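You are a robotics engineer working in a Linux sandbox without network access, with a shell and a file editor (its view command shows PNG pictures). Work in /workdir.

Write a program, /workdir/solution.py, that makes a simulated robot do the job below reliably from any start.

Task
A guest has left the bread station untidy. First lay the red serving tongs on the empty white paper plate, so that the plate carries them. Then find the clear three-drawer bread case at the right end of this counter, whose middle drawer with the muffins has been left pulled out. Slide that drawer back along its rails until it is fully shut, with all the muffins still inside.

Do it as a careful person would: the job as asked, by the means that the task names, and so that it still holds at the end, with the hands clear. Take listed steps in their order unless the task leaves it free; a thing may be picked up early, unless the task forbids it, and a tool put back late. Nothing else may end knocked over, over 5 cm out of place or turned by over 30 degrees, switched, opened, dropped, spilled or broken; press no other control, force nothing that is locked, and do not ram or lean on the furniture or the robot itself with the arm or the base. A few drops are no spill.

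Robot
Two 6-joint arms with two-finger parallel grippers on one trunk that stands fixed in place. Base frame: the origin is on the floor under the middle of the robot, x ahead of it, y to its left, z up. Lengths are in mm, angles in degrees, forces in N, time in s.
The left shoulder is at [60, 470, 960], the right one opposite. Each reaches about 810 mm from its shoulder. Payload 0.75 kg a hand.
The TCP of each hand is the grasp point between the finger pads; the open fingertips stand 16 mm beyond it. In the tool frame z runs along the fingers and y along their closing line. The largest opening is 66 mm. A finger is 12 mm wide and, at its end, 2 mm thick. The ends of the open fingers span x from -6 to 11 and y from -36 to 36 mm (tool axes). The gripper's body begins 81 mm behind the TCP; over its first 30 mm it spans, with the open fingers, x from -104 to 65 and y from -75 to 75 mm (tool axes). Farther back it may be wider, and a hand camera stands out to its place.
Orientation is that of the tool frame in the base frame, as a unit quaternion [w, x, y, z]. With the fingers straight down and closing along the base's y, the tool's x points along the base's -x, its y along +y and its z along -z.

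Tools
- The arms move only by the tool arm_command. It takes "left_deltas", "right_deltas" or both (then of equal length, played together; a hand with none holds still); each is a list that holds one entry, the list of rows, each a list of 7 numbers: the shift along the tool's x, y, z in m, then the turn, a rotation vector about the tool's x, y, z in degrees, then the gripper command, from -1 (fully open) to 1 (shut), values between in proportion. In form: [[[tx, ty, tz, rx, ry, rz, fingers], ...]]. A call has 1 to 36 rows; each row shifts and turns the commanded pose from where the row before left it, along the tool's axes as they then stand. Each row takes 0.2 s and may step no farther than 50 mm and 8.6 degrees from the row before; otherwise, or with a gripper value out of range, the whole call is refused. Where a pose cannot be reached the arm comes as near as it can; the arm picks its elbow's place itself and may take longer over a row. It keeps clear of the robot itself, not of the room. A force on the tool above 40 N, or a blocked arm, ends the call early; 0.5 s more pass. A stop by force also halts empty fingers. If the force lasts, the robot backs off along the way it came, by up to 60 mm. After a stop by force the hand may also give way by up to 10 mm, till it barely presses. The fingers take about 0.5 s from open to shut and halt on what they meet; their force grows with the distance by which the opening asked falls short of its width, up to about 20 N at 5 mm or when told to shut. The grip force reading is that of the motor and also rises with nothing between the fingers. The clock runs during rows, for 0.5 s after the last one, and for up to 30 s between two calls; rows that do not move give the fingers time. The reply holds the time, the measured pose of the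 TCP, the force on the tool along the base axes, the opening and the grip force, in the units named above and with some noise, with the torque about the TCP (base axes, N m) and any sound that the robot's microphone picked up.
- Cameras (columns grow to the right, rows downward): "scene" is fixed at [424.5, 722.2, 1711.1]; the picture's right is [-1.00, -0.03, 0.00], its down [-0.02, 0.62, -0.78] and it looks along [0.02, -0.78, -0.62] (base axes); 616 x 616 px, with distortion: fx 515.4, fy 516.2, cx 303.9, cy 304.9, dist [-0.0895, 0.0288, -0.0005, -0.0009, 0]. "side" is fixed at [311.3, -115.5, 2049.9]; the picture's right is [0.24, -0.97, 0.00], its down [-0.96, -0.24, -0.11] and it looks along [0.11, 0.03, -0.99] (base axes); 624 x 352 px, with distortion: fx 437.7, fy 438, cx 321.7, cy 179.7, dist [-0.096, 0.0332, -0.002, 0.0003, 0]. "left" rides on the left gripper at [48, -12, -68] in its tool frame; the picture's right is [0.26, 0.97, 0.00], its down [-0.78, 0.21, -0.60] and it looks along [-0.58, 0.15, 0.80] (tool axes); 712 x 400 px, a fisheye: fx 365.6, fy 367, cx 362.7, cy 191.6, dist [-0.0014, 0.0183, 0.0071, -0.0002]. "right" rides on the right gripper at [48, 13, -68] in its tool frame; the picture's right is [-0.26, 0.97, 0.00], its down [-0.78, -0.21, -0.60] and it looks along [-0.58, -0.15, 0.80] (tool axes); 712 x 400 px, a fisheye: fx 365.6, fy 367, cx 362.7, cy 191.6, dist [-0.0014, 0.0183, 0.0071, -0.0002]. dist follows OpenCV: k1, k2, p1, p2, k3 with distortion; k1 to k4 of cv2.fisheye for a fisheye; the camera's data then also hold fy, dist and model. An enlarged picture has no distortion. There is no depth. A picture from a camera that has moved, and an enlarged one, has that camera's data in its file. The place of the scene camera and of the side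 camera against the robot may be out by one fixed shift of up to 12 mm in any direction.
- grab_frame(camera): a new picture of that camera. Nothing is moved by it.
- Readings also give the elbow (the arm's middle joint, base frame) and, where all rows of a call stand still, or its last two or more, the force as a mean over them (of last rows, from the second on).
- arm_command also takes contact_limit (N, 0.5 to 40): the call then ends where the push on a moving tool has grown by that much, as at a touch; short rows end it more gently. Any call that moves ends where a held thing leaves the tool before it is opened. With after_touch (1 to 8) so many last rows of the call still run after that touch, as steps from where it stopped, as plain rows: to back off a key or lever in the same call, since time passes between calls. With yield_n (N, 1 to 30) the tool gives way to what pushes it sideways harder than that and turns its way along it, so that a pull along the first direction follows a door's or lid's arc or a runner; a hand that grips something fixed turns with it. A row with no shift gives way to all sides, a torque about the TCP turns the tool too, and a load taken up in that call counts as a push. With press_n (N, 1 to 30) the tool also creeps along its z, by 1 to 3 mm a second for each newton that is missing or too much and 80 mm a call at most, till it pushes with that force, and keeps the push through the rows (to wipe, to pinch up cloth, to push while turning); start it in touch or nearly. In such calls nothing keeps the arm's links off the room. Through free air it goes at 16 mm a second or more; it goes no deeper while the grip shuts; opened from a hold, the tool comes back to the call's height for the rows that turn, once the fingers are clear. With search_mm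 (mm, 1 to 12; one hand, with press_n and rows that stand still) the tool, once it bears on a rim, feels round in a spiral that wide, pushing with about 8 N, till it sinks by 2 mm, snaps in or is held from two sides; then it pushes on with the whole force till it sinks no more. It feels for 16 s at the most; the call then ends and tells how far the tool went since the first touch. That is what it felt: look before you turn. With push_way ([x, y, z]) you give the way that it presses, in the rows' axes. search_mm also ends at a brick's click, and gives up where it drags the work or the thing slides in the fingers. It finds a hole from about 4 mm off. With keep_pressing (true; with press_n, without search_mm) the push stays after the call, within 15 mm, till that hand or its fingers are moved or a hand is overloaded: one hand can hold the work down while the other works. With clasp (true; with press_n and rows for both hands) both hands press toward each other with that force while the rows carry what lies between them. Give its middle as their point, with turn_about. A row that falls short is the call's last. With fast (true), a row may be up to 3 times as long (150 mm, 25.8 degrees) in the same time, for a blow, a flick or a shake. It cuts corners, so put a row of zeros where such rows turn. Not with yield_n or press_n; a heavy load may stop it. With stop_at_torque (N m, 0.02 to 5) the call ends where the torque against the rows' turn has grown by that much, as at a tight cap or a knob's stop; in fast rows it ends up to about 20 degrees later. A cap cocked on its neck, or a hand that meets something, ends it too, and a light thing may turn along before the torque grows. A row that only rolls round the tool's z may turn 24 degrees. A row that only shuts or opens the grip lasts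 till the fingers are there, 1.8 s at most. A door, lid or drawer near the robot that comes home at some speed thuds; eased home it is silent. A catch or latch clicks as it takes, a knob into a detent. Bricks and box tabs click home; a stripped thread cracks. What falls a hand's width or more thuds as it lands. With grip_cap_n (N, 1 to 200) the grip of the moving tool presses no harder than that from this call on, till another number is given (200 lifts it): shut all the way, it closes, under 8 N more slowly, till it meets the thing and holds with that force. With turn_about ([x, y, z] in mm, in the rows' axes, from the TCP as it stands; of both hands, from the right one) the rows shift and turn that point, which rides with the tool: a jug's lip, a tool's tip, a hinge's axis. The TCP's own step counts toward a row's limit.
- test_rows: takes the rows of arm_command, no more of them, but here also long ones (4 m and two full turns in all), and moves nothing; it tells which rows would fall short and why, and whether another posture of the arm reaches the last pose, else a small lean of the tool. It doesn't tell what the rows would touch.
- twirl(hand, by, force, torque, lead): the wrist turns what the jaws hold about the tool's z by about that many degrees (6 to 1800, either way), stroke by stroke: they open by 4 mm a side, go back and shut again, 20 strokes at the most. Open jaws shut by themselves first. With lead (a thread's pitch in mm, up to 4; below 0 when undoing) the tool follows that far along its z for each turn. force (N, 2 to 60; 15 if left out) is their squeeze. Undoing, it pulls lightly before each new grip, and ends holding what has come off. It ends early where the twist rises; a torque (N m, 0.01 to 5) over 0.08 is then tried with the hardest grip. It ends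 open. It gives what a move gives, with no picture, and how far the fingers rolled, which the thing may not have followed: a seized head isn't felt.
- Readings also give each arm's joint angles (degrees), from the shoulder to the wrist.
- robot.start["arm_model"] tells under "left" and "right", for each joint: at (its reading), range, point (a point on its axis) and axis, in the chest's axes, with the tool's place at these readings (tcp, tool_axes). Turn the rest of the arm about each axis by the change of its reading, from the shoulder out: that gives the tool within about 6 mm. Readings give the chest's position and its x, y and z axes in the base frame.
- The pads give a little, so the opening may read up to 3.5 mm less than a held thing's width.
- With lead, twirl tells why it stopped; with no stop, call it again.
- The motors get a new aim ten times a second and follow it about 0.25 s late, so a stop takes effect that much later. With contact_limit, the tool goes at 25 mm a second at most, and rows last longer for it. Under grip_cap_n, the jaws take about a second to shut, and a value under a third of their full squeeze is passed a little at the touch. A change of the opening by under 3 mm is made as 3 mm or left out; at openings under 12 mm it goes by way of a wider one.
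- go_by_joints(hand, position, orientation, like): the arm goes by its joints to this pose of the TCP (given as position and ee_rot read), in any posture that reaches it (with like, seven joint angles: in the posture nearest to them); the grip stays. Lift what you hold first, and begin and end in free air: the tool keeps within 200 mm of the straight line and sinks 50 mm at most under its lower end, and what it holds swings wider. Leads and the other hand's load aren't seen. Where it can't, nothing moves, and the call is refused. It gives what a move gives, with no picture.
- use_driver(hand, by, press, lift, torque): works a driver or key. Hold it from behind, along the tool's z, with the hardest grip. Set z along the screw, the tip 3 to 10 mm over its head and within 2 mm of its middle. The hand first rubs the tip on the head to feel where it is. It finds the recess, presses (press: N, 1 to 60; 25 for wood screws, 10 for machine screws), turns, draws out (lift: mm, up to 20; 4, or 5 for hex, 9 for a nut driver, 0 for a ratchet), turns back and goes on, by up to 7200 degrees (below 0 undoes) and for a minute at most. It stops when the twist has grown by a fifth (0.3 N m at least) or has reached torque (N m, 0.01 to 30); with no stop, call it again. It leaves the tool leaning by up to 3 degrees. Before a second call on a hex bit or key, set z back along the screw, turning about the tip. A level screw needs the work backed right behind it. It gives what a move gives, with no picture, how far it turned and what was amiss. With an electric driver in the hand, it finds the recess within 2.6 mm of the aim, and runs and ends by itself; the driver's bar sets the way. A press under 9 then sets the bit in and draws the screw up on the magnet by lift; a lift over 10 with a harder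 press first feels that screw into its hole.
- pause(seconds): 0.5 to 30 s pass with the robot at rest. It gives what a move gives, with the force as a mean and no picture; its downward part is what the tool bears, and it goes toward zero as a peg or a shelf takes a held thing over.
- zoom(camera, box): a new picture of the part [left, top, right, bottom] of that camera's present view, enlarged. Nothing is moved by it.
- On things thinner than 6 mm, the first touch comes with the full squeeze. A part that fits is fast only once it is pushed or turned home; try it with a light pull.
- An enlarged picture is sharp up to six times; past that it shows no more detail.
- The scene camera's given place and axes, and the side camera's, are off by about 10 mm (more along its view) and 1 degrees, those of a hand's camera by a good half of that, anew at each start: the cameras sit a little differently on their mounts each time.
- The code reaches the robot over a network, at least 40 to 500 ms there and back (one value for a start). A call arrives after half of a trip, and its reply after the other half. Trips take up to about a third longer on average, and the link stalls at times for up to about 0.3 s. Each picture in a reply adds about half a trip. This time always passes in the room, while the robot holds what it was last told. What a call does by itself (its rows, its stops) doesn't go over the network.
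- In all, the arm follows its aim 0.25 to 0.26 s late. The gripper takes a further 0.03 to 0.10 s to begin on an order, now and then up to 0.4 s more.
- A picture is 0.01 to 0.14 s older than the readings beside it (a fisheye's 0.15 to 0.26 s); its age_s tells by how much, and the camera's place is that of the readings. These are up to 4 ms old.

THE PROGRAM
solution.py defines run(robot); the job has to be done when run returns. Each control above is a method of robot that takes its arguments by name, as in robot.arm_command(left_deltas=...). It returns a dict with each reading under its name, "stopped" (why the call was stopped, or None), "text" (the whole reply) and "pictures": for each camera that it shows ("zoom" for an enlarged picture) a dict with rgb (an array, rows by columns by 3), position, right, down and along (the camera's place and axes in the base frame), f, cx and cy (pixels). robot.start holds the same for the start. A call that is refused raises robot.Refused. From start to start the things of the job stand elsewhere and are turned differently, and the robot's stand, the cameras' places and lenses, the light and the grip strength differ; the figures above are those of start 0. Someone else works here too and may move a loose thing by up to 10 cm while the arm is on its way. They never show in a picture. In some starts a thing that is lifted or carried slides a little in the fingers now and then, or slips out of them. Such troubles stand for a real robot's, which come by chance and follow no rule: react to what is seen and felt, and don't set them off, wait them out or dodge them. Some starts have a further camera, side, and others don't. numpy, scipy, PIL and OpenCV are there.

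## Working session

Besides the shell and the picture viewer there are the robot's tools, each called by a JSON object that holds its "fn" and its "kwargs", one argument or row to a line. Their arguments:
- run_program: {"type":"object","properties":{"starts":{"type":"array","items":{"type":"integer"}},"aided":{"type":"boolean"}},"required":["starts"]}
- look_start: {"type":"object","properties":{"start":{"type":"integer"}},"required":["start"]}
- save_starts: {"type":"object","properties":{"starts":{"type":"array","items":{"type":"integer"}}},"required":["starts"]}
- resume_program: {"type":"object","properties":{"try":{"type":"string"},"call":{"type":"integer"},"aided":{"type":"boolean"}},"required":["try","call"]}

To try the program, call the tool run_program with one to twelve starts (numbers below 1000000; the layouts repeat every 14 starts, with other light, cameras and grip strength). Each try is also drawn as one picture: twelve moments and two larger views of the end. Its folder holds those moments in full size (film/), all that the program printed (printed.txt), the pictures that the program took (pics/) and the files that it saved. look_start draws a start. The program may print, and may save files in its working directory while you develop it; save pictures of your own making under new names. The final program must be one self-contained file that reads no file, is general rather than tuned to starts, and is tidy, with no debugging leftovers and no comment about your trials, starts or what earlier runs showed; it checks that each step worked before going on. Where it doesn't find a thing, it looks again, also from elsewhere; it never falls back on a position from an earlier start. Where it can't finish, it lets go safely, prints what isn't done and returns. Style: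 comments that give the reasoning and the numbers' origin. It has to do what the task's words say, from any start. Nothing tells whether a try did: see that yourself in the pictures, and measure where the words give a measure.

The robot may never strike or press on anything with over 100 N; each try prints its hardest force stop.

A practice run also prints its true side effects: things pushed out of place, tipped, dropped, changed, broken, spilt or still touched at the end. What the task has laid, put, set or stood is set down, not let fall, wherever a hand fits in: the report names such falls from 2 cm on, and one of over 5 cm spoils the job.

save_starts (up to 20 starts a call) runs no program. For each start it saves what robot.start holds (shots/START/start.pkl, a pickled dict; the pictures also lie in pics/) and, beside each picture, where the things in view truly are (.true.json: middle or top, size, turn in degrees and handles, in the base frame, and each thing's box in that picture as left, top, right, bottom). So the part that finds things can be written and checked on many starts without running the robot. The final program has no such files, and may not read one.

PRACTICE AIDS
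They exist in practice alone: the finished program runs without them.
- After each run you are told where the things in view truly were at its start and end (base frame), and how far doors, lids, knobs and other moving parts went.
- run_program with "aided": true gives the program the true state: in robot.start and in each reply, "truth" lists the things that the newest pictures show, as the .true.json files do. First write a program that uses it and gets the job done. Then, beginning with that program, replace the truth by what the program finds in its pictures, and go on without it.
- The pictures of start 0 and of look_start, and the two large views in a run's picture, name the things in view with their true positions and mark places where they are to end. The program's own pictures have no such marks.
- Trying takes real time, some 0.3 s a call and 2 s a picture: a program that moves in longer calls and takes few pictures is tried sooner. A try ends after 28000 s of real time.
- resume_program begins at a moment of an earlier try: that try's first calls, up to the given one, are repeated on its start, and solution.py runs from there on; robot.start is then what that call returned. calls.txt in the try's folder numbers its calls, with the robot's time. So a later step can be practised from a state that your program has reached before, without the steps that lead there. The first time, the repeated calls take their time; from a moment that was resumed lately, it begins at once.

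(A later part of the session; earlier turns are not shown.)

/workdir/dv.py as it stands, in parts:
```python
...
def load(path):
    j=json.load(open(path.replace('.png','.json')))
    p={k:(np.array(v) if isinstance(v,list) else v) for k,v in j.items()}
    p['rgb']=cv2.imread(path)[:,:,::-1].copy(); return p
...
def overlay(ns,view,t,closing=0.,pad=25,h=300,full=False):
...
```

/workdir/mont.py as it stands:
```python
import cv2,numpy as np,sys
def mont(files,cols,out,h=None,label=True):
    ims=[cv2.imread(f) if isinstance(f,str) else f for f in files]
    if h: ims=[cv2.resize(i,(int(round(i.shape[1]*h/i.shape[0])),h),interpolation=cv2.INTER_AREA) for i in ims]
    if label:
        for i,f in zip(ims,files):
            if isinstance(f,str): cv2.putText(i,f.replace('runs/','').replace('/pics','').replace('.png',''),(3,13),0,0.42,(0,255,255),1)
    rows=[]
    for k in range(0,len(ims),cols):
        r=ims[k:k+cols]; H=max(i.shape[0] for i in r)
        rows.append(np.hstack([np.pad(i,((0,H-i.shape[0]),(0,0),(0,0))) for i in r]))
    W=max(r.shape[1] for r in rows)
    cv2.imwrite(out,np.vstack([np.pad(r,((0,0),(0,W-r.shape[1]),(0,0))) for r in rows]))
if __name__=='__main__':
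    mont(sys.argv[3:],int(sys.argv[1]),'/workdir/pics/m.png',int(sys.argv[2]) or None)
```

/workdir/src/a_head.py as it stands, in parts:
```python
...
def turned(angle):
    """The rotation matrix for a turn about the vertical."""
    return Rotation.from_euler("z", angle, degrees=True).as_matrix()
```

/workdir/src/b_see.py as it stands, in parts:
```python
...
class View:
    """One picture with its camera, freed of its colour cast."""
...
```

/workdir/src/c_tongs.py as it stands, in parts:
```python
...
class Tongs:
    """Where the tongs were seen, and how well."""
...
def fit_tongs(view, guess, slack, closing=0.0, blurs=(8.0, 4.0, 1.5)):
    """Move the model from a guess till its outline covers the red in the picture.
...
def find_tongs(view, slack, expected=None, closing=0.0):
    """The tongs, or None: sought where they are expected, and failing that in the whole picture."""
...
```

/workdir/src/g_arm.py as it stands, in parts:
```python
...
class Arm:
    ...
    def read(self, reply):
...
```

```bash
cd /workdir && head -48 runs/007_start6/printed.txt | cut -c1-220; echo ......; grep -v "^## push" runs/007_start7/printed.txt | sed "s/'stops so far[^']*'//" | grep -E "##|@@|Trying|stopped|heard" | cut -c1-260 | head -90
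```

```text
  1 t5 l 22 [  59.8  709.3 1154.2] F [ 0. -7. -7.] w 66.0 T[490, 291, 880] y40 t0 f865 P[490, 22, 873] D150.0 
  2 pic scene 
## survey scene 0.84 0.99 0.86 0.86 (0.96 1.00)
  3 t15 l 32 [ 269.5  351.8 1154.8] F [2. 1. 2.] w 66.0  
  4 t19 l 16 [446.9 252.8 997.4] F [-13.  12.  -4.] w 66.0  
  5 pic left 
## hand 0 0.98 0.72 [503.1 300.6 881.3] 38.92 [ 3.  1. -0.] (0.79 [-0.6  0.9 -2.5])
  6 pic scene 
## tie (0.96 1.00 2.32) [4.4 5.1 0. ] 0.97 [0. 4. 0.]
## plan [left plate=True cost 0.92 margin 9 grip [503.1 300.6 886.3  38.9  26. ] end [490.4  23.1 899.  -80.   26. ]] [left plate=True cost 0.92 margin 9 grip [503.1 300.6 886.3  38.9  26. ] end [490.4  23.1 899.  -80.  
  7 t23 l 7 [483.6 279.5 960.9] F [ 4. -4.  6.] w 66.0  
  8 t24 l 2 [481.6 283.4 955.8] F [ 3. -4.  6.] w 66.0  
  9 pic left 
## hand 1 0.99 0.59 [502.4 301.4 882.1] 38.49 [ 2.7  1.8 -0. ] (0.79 [-0.6  0.9 -2.5])
 10 t26 l 5 [501.9 301.4 926.6] F [ 1. -2.  6.] w 66.0  
 11 pic left 
## hand 2 0.99 0.58 [501.  300.8 882.2] 38.45 [ 1.6  1.6 -0. ] (0.79 [-0.6  0.9 -2.5])
 12 t28 l 5 [501.8 302.6 901.2] F [ 4. -3.  6.] w 66.0  
 13 t29 l 2 [502.4 302.1 896.9] F [ 5. -2.  8.] w 66.0  
 14 t30 l 2 [502.6 301.9 892.9] F [ 4. -4.  7.] w 66.0  
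 15 t31 l 2 [502.6 301.8 888.9] F [ 2. -2.  6.] w 66.0  
@@ bottom pose [502.6 301.8 888.9  38.3  26.2   0.1] lead [-2.   0.5 -3.6 -0.1 -0.6 -0. ] w 66.0
 16 t33 l 4 [502.2 302.4 888.4] F [ 2. -0.  4.] w 11.3 T[496, 281, 881] y33 t2 f864 
@@ gripped pose [502.2 302.4 888.4  38.5  26.    0. ] lead [-1.6 -0.1 -3.1 -0.3 -0.3  0. ] w 11.3
 17 pic left 
 18 t36 l 7 [496.9 305.  911.8] F [ -2.   1. -11.] w 11.2 T[490, 284, 904] y33 t1 f887 
 19 t37 l 5 [502.7 301.7 932.4] F [ 0. -1. -9.] w 11.2 T[496, 280, 924] y33 t2 f907 
@@ lifted pose [502.7 301.7 932.4  38.2  26.    0.2] lead [ 3.2 -2.  19.5  1.2  0.9 -2.8] w 11.2
 20 pic left 
 21 pic scene 
## tie (0.93 0.71 4.96) [4.1 6.1 0. ] 0.93 [2. 0. 0.]
## carry [left plate=True cost 0.92 margin 9 grip [502.7 301.7 887.4  38.2  26. ] end [492.1  24.1 899.  -80.   26. ]]
 22 t40 l 5 [489.9 274.6 936.5] F [ 16. -11.  -2.] w 11.2 T[480, 254, 929] y23 t3 f910 
 23 t42 l 5 [470.5 250.  931.8] F [ 15. -12.  -1.] w 11.2 T[457, 232, 925] y12 t3 f907 
 24 t43 l 5 [453.1 224.5 930.4] F [ 14. -12.  -2.] w 11.2 T[437, 209, 924] y1 t3 f905 
 25 t45 l 5 [437.8 198.7 930.4] F [ 13. -12.  -2.] w 11.2 T[419, 186, 924] y-9 t3 f905 
 26 t47 l 5 [440.5 174.9 939.5] F [-12.  11.  -2.] w 11.2 T[420, 165, 933] y-20 t3 f913 
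 27 t48 l 5 [452.8 148.4 929.9] F [-12.  12.  -1.] w 11.2 T[431, 143, 924] y-31 t3 f904 
 28 t50 l 5 [460.7 123.  929.7] F [-14.  12.  -4.] w 11.2 T[439, 122, 924] y-42 t3 f903 
 29 t52 l 5 [469.9  99.2 928.9] F [-15.  12.  -5.] w 11.2 T[448, 102, 923] y-52 t3 f904 
 30 t53 l 5 [476.1  73.4 929.3] F [-18.  15.  -5.] w 11.2 T[456, 80, 924] y-64 t3 f904 
 31 t55 l 5 [484.2  48.6 929.7] F [-18.  14.  -4.] w 11.2 T[466, 59, 924] y-74 t3 f904 
 32 t57 l 5 [494.3  25.5 928.8] F [-23.  19.  -6.] w 11.2 T[478, 39, 924] y-85 t2 f904 
 33 t58 l 2 [492.6  23.7 929.9] F [-24.  19.  -6.] w 11.2 T[477, 37, 924] y-85 t3 f904 
@@ carried pose [492.6  23.7 929.9 -80.   26.1  -0.3] lead [-1.  -2.8  8.3 -0.3  1.3  0.1] w 11.2
 34 pic left 
 35 pic scene 
## tie (0.92 0.97 4.03) [-224.2  411.1    0. ] 0.89 [-4. -4.  0.]
......
## survey scene 0.94 0.84 0.74 0.85 (0.95 1.00)
## hand 0 0.99 0.53 [533.   18.1 864.3] 177.89 [ 5.5 -4.3  0.2] (0.74 [ 3.1 -3.5 -7.8])
## tie (0.97 1.00 -2.93) [-1.5 25.   0. ] 0.95 [2. 0. 0.]
## plan [left plate=False cost 1.26 margin 10 grip [533.   18.1 869.3  -2.1  37. ] end [467.8  -5.7 885.    0.   37. ]] [left plate=False cost 1.26 margin 10 grip [533.   18.1 869.3  -2.1  37. ] end [467.8  -5.7 885.    0.   37. ]]
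## hand 1 1.00 0.50 [536.1  18.6 870.7] 178.13 [ 6.9 -3.7  0.2] (0.74 [ 3.1 -3.5 -7.8])
## hand 2 1.00 0.44 [535.8  16.6 875.4] 177.93 [ 7.1 -4.2  0.3] (0.74 [ 3.1 -3.5 -7.8])
@@ bottom pose [539.2  16.7 880.3  -1.5  37.2  -0.4] lead [-1.9 -0.7 -2.6  0.2 -0.1 -0.6] w 66.0
@@ gripped pose [539.6  16.9 878.3  -1.3  37.2  -0.5] lead [-2.3 -0.9 -0.6  0.  -0.1 -0.4] w 11.8
 22 t45 l 2 [538.9  16.1 916.7] F [-15.  19.  -4.] w 11.8 T[548, 18, 920] y167 t4 f902 [, 'stopped in row 2 (left hand): the force on the tool passed its limit at 40 N (the readings are from after the stop); the commanded pose is now the measured one']
Trying again: the left arm was stopped in row 2 (left hand): the force on the tool passed its limit at 40 N (the readings are from after the stop); the commanded pose is now the measured one.
## survey scene 0.94 0.85 0.73 0.85 (0.95 1.00)
## hand 0 0.99 0.52 [534.6  15.1 868.1] 173.40 [ 2.6 -4.2  0.1] (0.74 [ 3.5 -3.5 -8.4])
## tie (0.96 0.79 -3.59) [-0.6 22.4  0. ] 0.95 [2. 0. 0.]
## plan [left plate=False cost 1.24 margin 10 grip [534.6  15.1 873.1  -6.6  37. ] end [468.7  -8.3 885.   -0.   37. ]] [left plate=False cost 1.24 margin 10 grip [534.6  15.1 873.1  -6.6  37. ] end [468.7  -8.3 885.   -0.   37. ]]
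## hand 1 1.00 0.51 [536.8  15.5 871.7] 173.39 [ 6.9 -3.9  0.2] (0.74 [ 3.5 -3.5 -8.4])
## hand 2 1.00 0.38 [533.   14.5 876.7] 173.11 [ 6.5 -3.6  0.2] (0.74 [ 3.5 -3.5 -8.4])
@@ bottom pose [535.4  16.  882.3  -6.1  37.6  -0.7] lead [ -1.5  -0.9 -14.1  -0.6  -1.3   1. ] w 65.8
@@ gripped pose [534.8  15.3 880.7  -6.   37.4  -0.7] lead [ -0.9  -0.2 -12.5  -0.6  -1.1   1. ] w 11.5
@@ lifted pose [534.   12.9 921.5  -6.4  36.9   0.8] lead [ 2.4 -2.3 19.7  1.2  1.2 -1.8] w 11.5
## tie (0.94 0.79 -3.57) [ 1.  18.6  0. ] 0.92 [0. 0. 0.]
## carry [left plate=False cost 1.31 margin 10 grip [534.   12.9 876.5  -6.4  36.9] end [470.3 -12.1 885.    0.   36.9]]
 65 t122 l 4 [527.2  11.4 928.8] F [-12.  14.  -3.] w 11.5 T[542, 12, 929] y163 t3 f912 [, 'stopped in row 3 (left hand): the force on the tool passed its limit at 40 N (the readings are from after the stop); the commanded pose is now the measured one']
Trying again: the left arm was stopped in row 3 (left hand): the force on the tool passed its limit at 40 N (the readings are from after the stop); the commanded pose is now the measured one.
## survey scene 0.94 0.85 0.73 0.85 (0.95 1.00)
## hand 0 0.99 0.49 [530.9   5.2 867.7] 168.97 [ 5.6 -4.4  0.2] (0.81 [ 3.5 -3.8 -8.8])
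## tie (0.97 0.83 -3.25) [-0.1 21.5  0. ] 0.95 [2. 0. 0.]
## plan [left plate=False cost 1.23 margin 10 grip [530.9   5.2 872.7 -11.   37. ] end [469.2  -9.2 885.   -0.   37. ]] [left plate=False cost 1.23 margin 10 grip [530.9   5.2 872.7 -11.   37. ] end [469.2  -9.2 885.   -0.   37. ]]
## hand 1 0.99 0.37 [567.4  90.8 866.5] -169.60 [ 5.7 -5.4  0.3] (0.81 [ 3.5 -3.8 -8.8])
## tie (0.96 1.00 -4.86) [-10.9  25.8   0. ] 0.94 [0. 0. 0.]
## plan [left plate=False cost 1.44 margin 5 grip [567.4  90.8 871.5  10.4  37. ] end [460.8  30.  885.   15.   37. ]] [left plate=False cost 1.44 margin 5 grip [567.4  90.8 871.5  10.4  37. ] end [460.8  30.  885.   15.   37. ]]
## hand 0 0.99 0.52 [578.5  90.6 863.7] -171.46 [ 5.9 -4.6  0.2] (0.81 [ 3.5 -3.8 -8.8])
## hand 1 0.99 0.49 [579.7  88.6 870.9] -171.34 [ 7.1 -4.5  0.3] (0.81 [ 3.5 -3.8 -8.8])
## hand 2 1.00 0.45 [576.8  86.4 876. ] -171.39 [ 6.5 -4.4  0.3] (0.81 [ 3.5 -3.8 -8.8])
@@ bottom pose [582.2  85.9 881.    9.   37.2  -0.3] lead [ -6.4   1.6 -12.5  -1.   -0.4   1.7] w 65.8
@@ gripped pose [582.1  85.9 880.1   9.1  37.3  -0.4] lead [ -6.3   1.6 -11.6  -1.1  -0.5   1.7] w 11.8
116 t219 l 3 [581.3  83.9 929.2] F [-24.  24.  -6.] w 11.8 T[589, 88, 930] y177 t3 f913 [, 'stopped in row 3 (left hand): the force on the tool passed its limit at 40 N (the readings are from after the stop); the commanded pose is now the measured one']
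Trying again: the left arm was stopped in row 3 (left hand): the force on the tool passed its limit at 40 N (the readings are from after the stop); the commanded pose is now the measured one.
## survey scene 0.94 0.88 0.73 0.85 (0.95 1.00)
## hand 0 0.99 0.47 [577.3  79.8 867.1] -175.56 [ 4.3 -4.8  0.2] (0.81 [ 3.5 -3.8 -8.8])
## tie (0.96 0.79 -3.21) [-3.  22.7  0. ] 0.94 [2. 0. 0.]
## plan [left plate=False cost 1.55 margin 4 grip [577.3  79.8 872.1   4.4  37. ] end [466.3  -8.  885.    0.   37. ]] [left plate=False cost 1.55 margin 4 grip [577.3  79.8 872.1   4.4  37. ] end [466.3  -8.  885.    0.   37. ]]
## hand 1 1.00 0.48 [581.4  80.7 870.5] -175.23 [ 6.8 -4.4  0.3] (0.81 [ 3.5 -3.8 -8.8])
## hand 2 0.99 0.47 [586.2  79.3 873.9] -175.28 [ 7.  -4.5  0.3] (0.81 [ 3.5 -3.8 -8.8])
@@ bottom pose [587.   78.2 880.3   5.3  37.3  -0.6] lead [-4.2  2.3 -8.1 -0.9 -0.7  1. ] w 66.0
@@ gripped pose [587.   78.3 880.1   5.5  37.3  -0.8] lead [-4.2  2.2 -7.9 -1.1 -0.6  1.2] w 11.8
159 t302 l 3 [586.2  78.9 916.1] F [-10.  11.  -3.] w 11.8 T[592, 82, 917] y174 t4 f899 [, 'stopped in row 3 (left hand): the force on the tool passed its limit at 40 N (the readings are from after the stop); the commanded pose is now the measured one']
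Trying again: the left arm was stopped in row 3 (left hand): the force on the tool passed its limit at 40 N (the readings are from after the stop); the commanded pose is now the measured one.
## survey scene 0.94 0.88 0.73 0.85 (0.95 1.00)
## hand 0 0.99 0.49 [575.3  75.4 869.7] 179.07 [ 3.9 -4.6  0.2] (0.81 [ 3.5 -3.8 -8.8])
## tie (0.96 0.79 -2.98) [-4.5 20.4  0. ] 0.94 [2. 0. 0.]
## plan [left plate=False cost 1.50 margin 4 grip [575.3  75.4 874.7  -0.9  37. ] end [464.8 -10.3 885.   -0.   37. ]] [left plate=False cost 1.50 margin 4 grip [575.3  75.4 874.7  -0.9  37. ] end [464.8 -10.3 885.   -0.   37. ]]
## hand 1 0.99 0.48 [582.9  76.6 870.4] 179.24 [ 7.3 -4.2  0.3] (0.81 [ 3.5 -3.8 -8.8])
## hand 2 1.00 0.47 [574.2  74.7 877.5] 179.29 [ 5.5 -3.6  0.2] (0.81 [ 3.5 -3.8 -8.8])
@@ bottom pose [576.6  79.6 882.9  -1.   36.4   0.9] lead [-3.3 -3.1  5.7 -0.2  0.5 -0.2] w 66.0
@@ gripped pose [576.   78.5 883.   -0.7  36.4   0.7] lead [-2.7 -2.   5.6 -0.5  0.5  0. ] w 11.5
@@ lifted pose [575.6  76.9 929.6  -1.2  36.4   0.3] lead [-0.7 -0.7 27.5  1.1  1.9 -2.2] w 11.5
## tie (0.93 0.80 -3.98) [-2.6 18.4  0. ] 0.94 [0. 0. 0.]
## carry [left plate=False cost 1.53 margin 4 grip [575.6  76.9 884.6  -1.2  36.4] end [466.7 -12.4 885.   -0.   36.4]]
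@@ carried pose [467.8 -13.  930.1   0.1  36.4  -0. ] lead [-4.1 -2.6 -4.4 -0.9 -0.8  0.7] w 11.5
@@ down pose [468.9 -15.  878.7   0.3  36.7  -0.6] lead [-5.2 -0.6 -9.9 -1.1 -1.1  1.2] w 11.5
@@ opened pose [470.3 -13.6 879.8  -0.3  36.8   0.1] lead [ -6.6  -2.  -11.   -0.5  -1.2   0.5] w 65.0
## survey scene 0.94 0.86 0.73 0.85 (0.95 1.00)
## hand 0 0.99 0.49 [467.  -20.1 869.5] 173.84 [-3.3 -0.9 -0. ] (0.81 [-1.9 -2.8 -4.7])
## tie (0.97 0.79 0.30) [-3.8 17.1  0. ] 0.96 [2. 0. 0.]
## plan [right plate=True cost 0.99 margin 8 grip [467.  -20.1 874.5  -6.2  32. ] end [ 492.2 -190.9  899.    20.    32. ]] [right plate=True cost 0.99 margin 8 grip [467.  -20.1 874.5  -6.2  32. ] end [ 492.2 -190.9  899.    20.    32. ]]
## hand 1 0.99 0.45 [466.9 -21.3 873.7] 173.69 [-4.4 -0.6 -0. ] (0.81 [-1.9 -2.8 -4.7])
## hand 2 1.00 0.46 [465.9 -22.1 875.5] 173.49 [-3.8 -0.5 -0. ] (0.81 [-1.9 -2.8 -4.7])
@@ bottom pose [469.3 -19.7 881.7  -7.   32.4   0.7] lead [-2.3  1.   0.2  0.1 -0.2  0.5] w 66.0
@@ gripped pose [468.6 -19.6 881.3  -7.   32.4   0.7] lead [-1.6  0.9  0.6  0.1 -0.2  0.5] w 11.5
@@ lifted pose [469.  -18.3 926.   -7.1  32.7   0. ] lead [-0.4  1.8 30.3 -1.9  1.2  3.6] w 11.5
## tie (0.95 0.79 -0.77) [-2.2 10.3  0. ] 0.92 [0. 0. 0.]
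## carry [right plate=True cost 1.00 margin 9 grip [469.  -18.3 881.   -7.1  32.7] end [ 493.8 -197.7  899.    20.    32.7]]
@@ carried pose [ 493.5 -198.2  930.1   19.8   32.5    0.5] lead [-0.6 -0.8 18.5 -0.1  2.4  0.9] w 11.5
## tie (0.94 0.79 0.36) [-1.  7.  0.] 0.86 [-2.  0.  0.]
## carry [right plate=True cost 1.06 margin 10 grip [ 493.5 -198.2  885.1   19.8   32.7] end [ 493.  -201.   899.    20.    32.7]]
@@ down pose [ 495.6 -198.1  904.6   19.4   35.4    1.3] lead [-2.7 -0.9 -1.8  0.2 -0.5  0. ] w 11.5
@@ opened pose [ 494.7 -199.2  904.1   19.4   34.9    1.1] lead [-1.8  0.2 -1.3  0.2 -0.   0.2] w 66.0
## survey scene 0.86 0.84 0.75 0.85 (0.97 1.00)
## off 3.84
@@ prepush pose [ 386.9 -530.2 1140.    -4.8   65.1    0.5] lead [ 2.2  0.4  4.   0.9  0.6 -0.6] w 0.0
306 t550 r 2 [ 578.7 -544.3 1140.4] F [-22.   3.  -9.] w 0.0 D-0.0 ['heard: click', ]
@@ after pose [ 299.8 -469.4 1157.1   -0.5    0.2   -0.1] lead [ 0.2 -0.6 -0.1  0.5 -0.2  0.1] w 0.0
```

View /workdir/runs/007_start6/film.png

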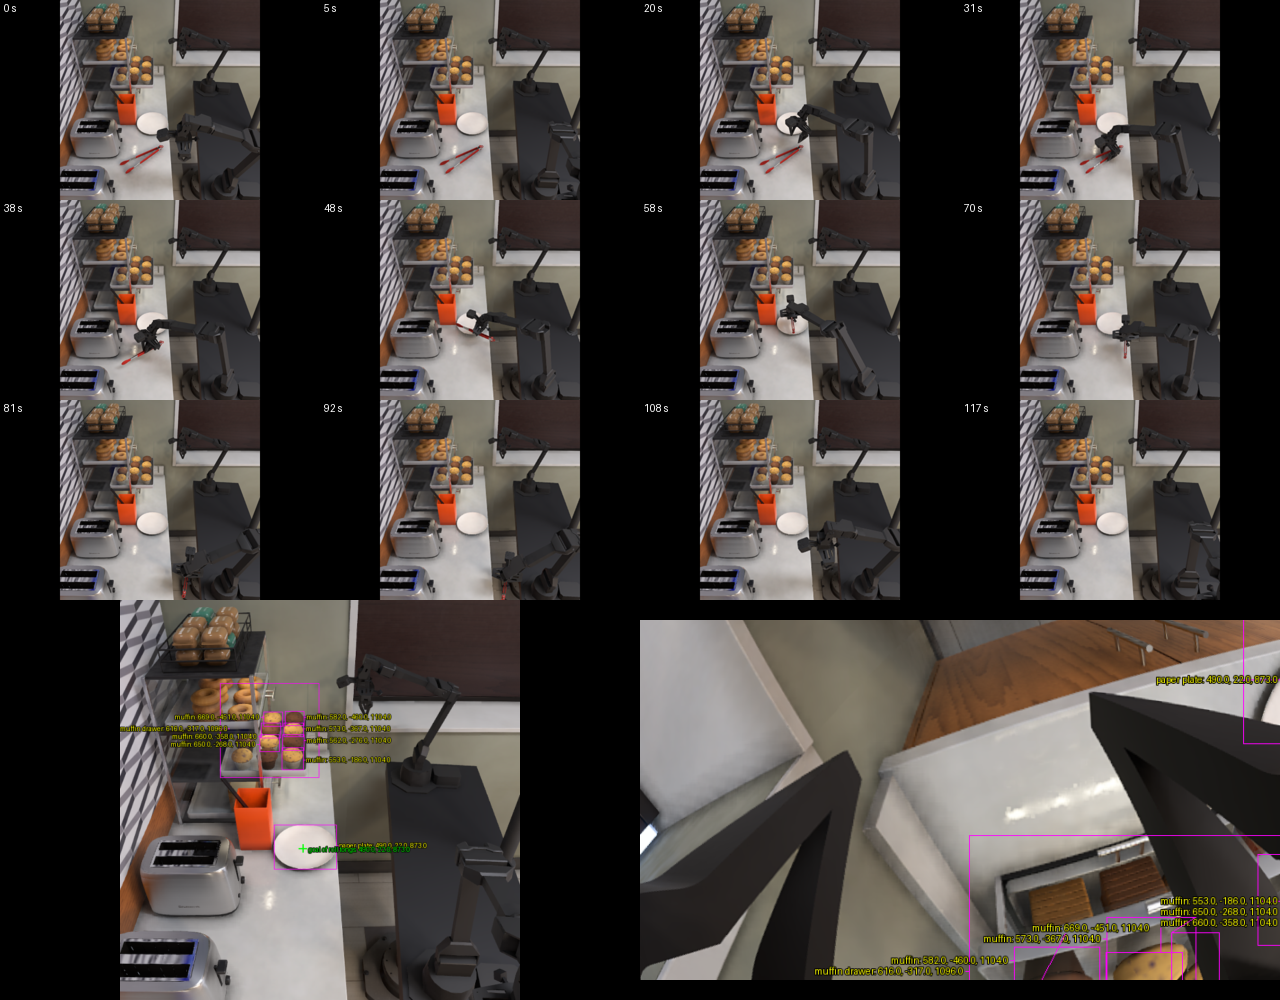

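```bash
cd /workdir && cat > lg.py <<'EOF'
from dv import *
from mont import mont
import time,sys
exec(''.join(open(f).read() for f in sorted(glob.glob('/workdir/src/[a-f]_*.py'))))
np.set_printoptions(precision=1,suppress=True,linewidth=220)
def entries(run):
    L=pickle.load(open(f'/workdir/runs/{run}/log.pkl','rb'))
    for e in L:
        f=glob.glob(f"/workdir/runs/{run}/pics/{e['n']:03d}_*.png")[0]
        e['file']=f
    return L
def view_of(e):
    p=dict(e['pic']); p['rgb']=cv2.imread(e['file'])[:,:,::-1].copy(); return View(p)
def tr(e,name):
    return next((t for t in e['truth'] or [] if t['name']==name),None)
def tcp(e,side):
    w,x,y,z=e['last'][side+'_ee_rot']; return np.array(e['last'][side+'_position']),Rotation.from_quat([x,y,z,w]).as_matrix()
EOF
cat > t13.py <<'EOF'
from lg import *
L={e['n']:e for e in entries('007_start6')}
v=view_of(L[35]); exp=Tongs(np.array([488.5,17.6,922.]),turned(-80))
a=fit_tongs(v,exp,(30,1,1,10),7.); b=find_tongs(v,(30,1,1,10),exp,7.)
print(a.match,a.seen,a.place,a.heading,b.match,b.seen,b.place,b.heading)
v2=view_of(L[34])
mont([overlay(globals(),v,a,7.,pad=60,h=400),overlay(globals(),v,b,7.,pad=60,h=400),cv2.imread(L[34]['file'])],3,'pics/m.png')
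EOF
python3 t13.py; for s in 1 3 4 5; do echo == $s; grep -v "^## push" runs/007_start$s/printed.txt | grep -E "##|@@|Trying|stopped|heard" | cut -c1-170 | head -24; done; sed -n '27,34p' runs/007_start7/printed.txt | cut -c1-200
```

```text
== 1
## survey scene 0.77 0.85 0.90 0.75 (0.97 1.00)
## hand 0 0.98 0.63 [514.  201.2 882.7] 23.81 [ 0.2 -1.3  0. ] (0.79 [ 0.6 -3.1  3.1])
## tie (0.97 1.00 0.81) [ -4.5 -20.2   0. ] 0.94 [-2.  2.  0.]
## plan [left plate=True cost 0.95 margin 7 grip [514.  201.2 887.7  23.8  32. ] end [503.5   9.8 899.  -70.   32. ]] [left plate=True cost 0.95 margin 7 grip [514.  201.
## hand 0 0.99 0.68 [513.7 199.8 883. ] 23.92 [ 1.3 -1.6  0. ] (0.79 [ 0.6 -3.1  3.1])
## hand 1 0.99 0.55 [511.6 199.4 884. ] 23.77 [ 1.  -0.4  0. ] (0.79 [ 0.6 -3.1  3.1])
## hand 2 0.99 0.53 [510.7 199.1 884.8] 24.21 [ 0.  1. -0.] (0.79 [ 0.6 -3.1  3.1])
@@ bottom pose [515.9 197.6 888.1  24.4  32.5  -0.9] lead [-2.9 -0.2 -2.9 -0.2 -0.3  0.1] w 66.0
@@ gripped pose [516.1 197.9 887.7  24.7  32.6  -0.9] lead [-3.1 -0.5 -2.5 -0.4 -0.5  0. ] w 11.1
@@ lifted pose [516.3 196.2 932.   24.4  32.4   0.4] lead [ 0.6 -2.4 25.8  1.8  1.3 -3.6] w 11.1
## tie (0.94 0.63 1.74) [ -1.3 -21.5   0. ] 0.96 [0. 2. 0.]
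## carry [left plate=True cost 0.95 margin 7 grip [516.3 196.2 887.   24.4  32.4] end [506.7  10.5 899.  -70.   32.4]]
@@ carried pose [507.4   8.1 931.4 -70.4  32.5   0.3] lead [-2.6 -1.4  3.7  0.3  1.1 -0.2] w 11.1
## tie (0.92 0.80 -0.59) [ -8.  -30.1   0. ] 0.79 [0. 4. 0.]
## carry [left plate=True cost 0.29 margin 27 grip [507.4   8.1 886.4 -70.4  32.4] end [500.    5.9 899.  -70.   32.4]]
@@ down pose [508.9   6.  900.5 -70.5  33.6   0.7] lead [-4.1  0.7 -2.8  0.3 -0.1 -0.7] w 11.1
@@ opened pose [509.    6.1 900.6 -70.5  33.6   0.7] lead [-4.2  0.6 -2.9  0.3 -0.1 -0.7] w 66.0
## survey scene 0.62 0.85 0.90 0.76 (0.95 1.00)
## survey side 0.85 0.95 0.68 0.78 (0.82 0.98)
## off 18.42
@@ prepush pose [ 436.4 -345.9 1137.7    4.4   64.9   -0.5] lead [ 3.3  0.6  0.9 -0.8 -0.1  1.1] w 0.0
 85 t151 r 2 [ 619.4 -334.9 1141. ] F [-14.  -8.  -5.] w 0.0 D-0.0 ['heard: click']
@@ after pose [ 298.6 -470.7 1156.5    0.1    0.5    0.2] lead [ 1.4  0.7  0.5 -0.1 -0.5 -0.2] w 0.0
== 3
## survey scene 0.83 0.96 0.81 0.88 (0.96 1.00)
## hand 0 0.96 0.58 [430.3 279.9 875.3] -35.42 [ 0.3  0.4 -0. ] (0.83 [-5.   2.5  0.3])
## tie (0.96 0.78 -0.92) [-25.5  11.    0. ] 0.96 [0. 2. 0.]
## plan [left plate=True cost 0.84 margin 15 grip [430.3 279.9 880.3 -35.4  32. ] end [466.5 -47.  899.  -70.   32. ]] [left plate=True cost 0.84 margin 15 grip [430.3 27
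## hand 1 0.99 0.59 [428.3 280.3 879. ] -35.48 [ 0.5  1.8 -0. ] (0.83 [-5.   2.5  0.3])
## hand 2 0.99 0.60 [428.  280.5 880.2] -35.40 [ 0.1  2.1 -0. ] (0.83 [-5.   2.5  0.3])
@@ bottom pose [433.9 277.4 884.7 -35.6  33.   -0. ] lead [-2.8 -0.6 -4.4  0.1 -0.3 -0.6] w 65.9
@@ gripped pose [434.1 277.2 883.9 -36.   33.    0.1] lead [-3.  -0.4 -3.6  0.5 -0.3 -0.7] w 11.1
@@ lifted pose [434.4 277.2 928.7 -35.5  32.6  -0.2] lead [ 2.9 -2.7 17.2 -0.4  2.5  0.3] w 11.1
## tie (0.90 0.80 -1.25) [-19.5   4.9   0. ] 0.96 [0. 0. 0.]
## carry [left plate=True cost 1.03 margin 14 grip [434.4 277.2 883.7 -35.5  32.6] end [472.5 -53.1 899.  -60.   32.6]]
@@ carried pose [473.2 -54.  930.5 -60.1  32.8   0.2] lead [-2.4 -3.4  8.3  0.3  1.  -0.7] w 11.1
## tie (0.92 0.79 0.02) [-27.8   6.1   0. ] 0.90 [-2.  2.  0.]
## carry [left plate=True cost 0.76 margin 10 grip [473.2 -54.  885.5 -60.1  32.6] end [462.2 -49.9 899.  -70.   32.6]]
@@ carried pose [462.7 -48.4 924.5 -70.1  32.5   0.1] lead [-0.7 -1.7 35.5 -0.4  3.4  0.8] w 11.1
## tie (0.88 0.42 -3.11) [-23.3   2.2   0. ] 0.90 [2. 0. 0.]
## carry [left plate=True cost 0.61 margin 15 grip [462.7 -48.4 879.5 -70.1  32.6] end [468.7 -53.8 899.  -70.   32.6]]
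@@ down pose [462.2 -47.  904.6 -70.1  32.9   0.2] lead [-0.2 -3.1 31.2 -0.3  2.9  0.7] w 11.1
@@ opened pose [462.5 -46.7 904.8 -70.1  32.7   0.5] lead [-0.5 -3.4 31.  -0.3  3.1  0.4] w 65.5
## survey scene 0.68 0.99 0.82 0.88 (0.94 1.00)
## off 5.17
@@ prepush pose [ 391.1 -402.  1141.1    0.5   65.3    0.1] lead [ 2.4  1.6  3.6 -0.6  0.2  0.8] w 0.0
 77 t120 r 4 [ 561.  -395.8 1139.7] F [-12.  -5.  -7.] w 0.0 D-0.0 ['heard: click']
@@ after pose [ 298.4 -470.2 1155.8   -0.1    0.2    0. ] lead [ 1.6  0.2  1.2  0.1 -0.2 -0. ] w 0.0
== 4
## survey scene 0.87 0.99 0.83 0.77 (0.97 1.00)
## hand 0 0.99 0.74 [502.  283.4 883.9] -109.54 [ 4.5  0.9 -0. ] (0.78 [0.  1.2 5.7])
## tie (0.98 0.57 1.90) [  5.2 -14.6   0. ] 0.92 [2. 2. 0.]
## plan [left plate=True cost 0.61 margin 22 grip [ 502.   283.4  888.9 -109.5   32. ] end [483.2 -14.6 899.  -80.   32. ]] [left plate=True cost 0.61 margin 22 grip [ 50
## hand 1 0.99 0.63 [502.4 285.1 883.7] -109.22 [ 5.3  1.5 -0.1] (0.78 [0.  1.2 5.7])
## hand 2 0.99 0.58 [501.8 286.1 883.3] -109.04 [ 3.5  1.1 -0. ] (0.78 [0.  1.2 5.7])
@@ bottom pose [ 502.2  284.9  887.2 -109.3   32.1    0.5] lead [-0.8 -0.4 -2.1  0.4  0.7 -0.2] w 66.0
@@ gripped pose [ 502.1  284.5  886.1 -109.3   32.4    0.5] lead [-0.7  0.  -1.   0.5  0.4 -0.3] w 11.5
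@@ lifted pose [ 500.9  284.7  930.2 -109.    32.4   -0.7] lead [ 4.2 -0.3 21.9 -2.  -0.   3.8] w 11.5
## tie (0.96 0.58 1.70) [  2.  -14.8   0. ] 0.91 [0. 0. 0.]
## carry [left plate=True cost 0.57 margin 24 grip [ 500.9  284.7  885.2 -109.    32.4] end [480.  -14.8 899.  -80.   32.4]]
@@ carried pose [479.5 -15.8 930.1 -80.1  32.2   0. ] lead [ 2.9 -1.   8.3  0.4  1.4 -0.1] w 11.5
## tie (0.92 0.34 1.02) [  6.3 -22.2   0. ] 0.92 [ 0. -2.  0.]
## carry [left plate=True cost 0.41 margin 22 grip [479.5 -15.8 885.1 -80.1  32.4] end [484.3 -24.2 899.  -70.   32.4]]
@@ down pose [483.  -17.6 904.1 -80.2  33.6   0.5] lead [-0.6  0.8  2.9  0.6 -0.1 -0.6] w 11.5
@@ opened pose [481.3 -15.6 902.4 -79.9  32.8   0.1] lead [ 1.1 -1.2  4.6  0.2  0.8 -0.1] w 65.7
## survey scene 0.74 0.99 0.83 0.78 (0.90 1.00)
## off 5.33
@@ prepush pose [ 389.2 -344.5 1138.1   -1.6   64.3   -1.3] lead [ 1.1 -1.7  6.4 -1.9  0.8  2.2] w 0.0
 87 t136 r 2 [ 589.4 -355.7 1140.1] F [-16.  -6.  -5.] w 0.0 D1.0 ['heard: click']
@@ after pose [ 299.  -468.1 1156.5    0.2   -0.    -0.2] lead [ 1.  -1.9  0.5 -0.2  0.   0.2] w 0.0
== 5
## survey scene 0.87 0.78 0.49 0.88 (0.83 0.71)
## hand 0 0.99 0.48 [484.5 226.2 866.8] 63.48 [ 2.8 -4.1  0.1] (0.50 [0. 0. 0.])
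## tie (0.90 0.84 1.26) [ -3.  -30.2   0. ] 0.92 [ 2. -2.  0.]
## plan [left plate=True cost 1.49 margin 10 grip [ 484.5  226.2  871.8 -116.5   37. ] end [511.  -52.2 899.  -50.   37. ]] [left plate=True cost 1.43 margin 10 grip [484
## hand 1 0.98 0.50 [538.5 191.2 872.5] 80.17 [ 8.4 -5.1  0.4] (0.50 [0. 0. 0.])
## tie (0.93 0.99 1.34) [ -0.7 -34.7   0. ] 0.92 [0. 0. 0.]
## plan [left plate=True cost 2.16 margin 5 grip [538.5 191.2 877.5 -99.8  37. ] end [513.3 -56.7 899.  -50.   37. ]] [left plate=True cost 2.16 margin 5 grip [538.5 191.
## hand 0 0.99 0.48 [536.1 183.5 863.2] 80.54 [ 3.3 -5.2  0.2] (0.50 [0. 0. 0.])
## hand 1 0.99 0.43 [537.9 190.  872.8] 80.04 [ 3.3 -4.4  0.1] (0.50 [0. 0. 0.])
## hand 2 1.00 0.43 [538.7 188.9 875.4] 79.69 [ 3.9 -4.2  0.1] (0.50 [0. 0. 0.])
@@ bottom pose [ 539.2  187.9  877.9 -100.    37.    -0.3] lead [-2.6 -2.  -0.1 -0.1  0.5  0.1] w 65.9
@@ gripped pose [ 539.3  187.5  877.2 -100.    36.9   -0.2] lead [-2.7 -1.6  0.6 -0.1  0.6  0.1] w 11.8
@@ lifted pose [ 540.7  185.4  923.1 -100.    36.8   -0. ] lead [ 0.6 -0.8 28.7 -2.1  0.9  3.7] w 11.8
## tie (0.89 0.49 2.07) [ -0.2 -40.2   0. ] 0.91 [-2.  0.  0.]
## carry [left plate=True cost 2.70 margin 2 grip [ 540.7  185.4  878.1 -100.    36.8] end [511.8 -62.2 899.  -50.   36.8]]
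@@ carried pose [510.8 -63.4 929.6 -50.   36.7  -0.1] lead [-0.7 -0.7 10.4  0.6  1.1 -1. ] w 11.8
## tie (0.91 0.75 -2.75) [ 10.8 -23.9   0. ] 0.77 [  6. -10.   0.]
## carry [left plate=True cost 3.20 margin -5 grip [510.8 -63.4 884.6 -50.   36.8] end [528.8 -55.9 899.  -50.   36.8]]
@@ carried pose [529.3 -56.9 927.7 -49.8  37.   -0.2] lead [-0.7  0.7 12.4  0.3  1.2 -0.5] w 11.8
## tie (0.90 0.82 -1.53) [  8.6 -24.7   0. ] 0.71 [0. 2. 0.]
## carry [left plate=True cost 3.06 margin -2 grip [529.3 -56.9 882.7 -49.8  36.8] end [526.6 -54.7 899.  -50.   36.8]]
@@ down pose [529.3 -55.5 894.8 -50.   37.   -0.2] lead [-0.7 -0.7 18.4  0.5  1.2 -0.4] w 11.8
@@ opened pose [528.1 -53.8 891.9 -49.6  36.2  -0.1] lead [ 0.5 -2.4 21.3  0.1  2.  -0.6] w 65.7
## survey scene 0.62 0.79 0.49 0.88 (0.93 1.00)
 19 t40 l 7 [539.1  19.  907.6] F [-17.  23.  -6.] w 11.8 T[548, 21, 911] y167 t5 f890 
 20 t42 l 4 [538.8  17.6 912.2] F [ 1.  1. -4.] w 11.8 T[548, 19, 915] y167 t4 f896 
 21 t43 l 3 [540.   16.1 917.8] F [ 0.  2. -7.] w 11.8 T[549, 18, 921] y167 t4 f902 
 22 t45 l 2 [538.9  16.1 916.7] F [-15.  19.  -4.] w 11.8 T[548, 18, 920] y167 t4 f902 ['stops so far: 1, the hardest at 40 N', 'stopped in row 2 (left hand): the force on the tool passed its limit at
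Trying again: the left arm was stopped in row 2 (left hand): the force on the tool passed its limit at 40 N (the readings are from after the stop); the commanded pose is now the measured one.
 23 t46 l 2 [539.2  15.6 916.9] F [ 6. -9.  3.] w 11.8 T[548, 17, 920] y167 t3 f902 ['stops so far: 1, the hardest at 40 N']
 24 t47 l 2 [539.6  14.6 916.8] F [ 7. -9.  6.] w 11.8 T[548, 17, 919] y167 t3 f902 ['stops so far: 1, the hardest at 40 N']
 25 t48 l 2 [539.5  14.3 913.4] F [ 6. -8.  4.] w 11.8 T[548, 16, 916] y167 t3 f899 ['stops so far: 1, the hardest at 40 N']Traceback (most recent call last):
  File "/workdir/t13.py", line 2, in <module>
    L={e['n']:e for e in entries('007_start6')}
                         ~~~~~~~^^^^^^^^^^^^^^
  File "/workdir/lg.py", line 9, in entries
    f=glob.glob(f"/workdir/runs/{run}/pics/{e['n']:03d}_*.png")[0]
      ~~~~~~~~~~~~~~~~~~~~~~~~~~~~~~~~~~~~~~~~~~~~~~~~~~~~~~~~~^^^
IndexError: list index out of range
```

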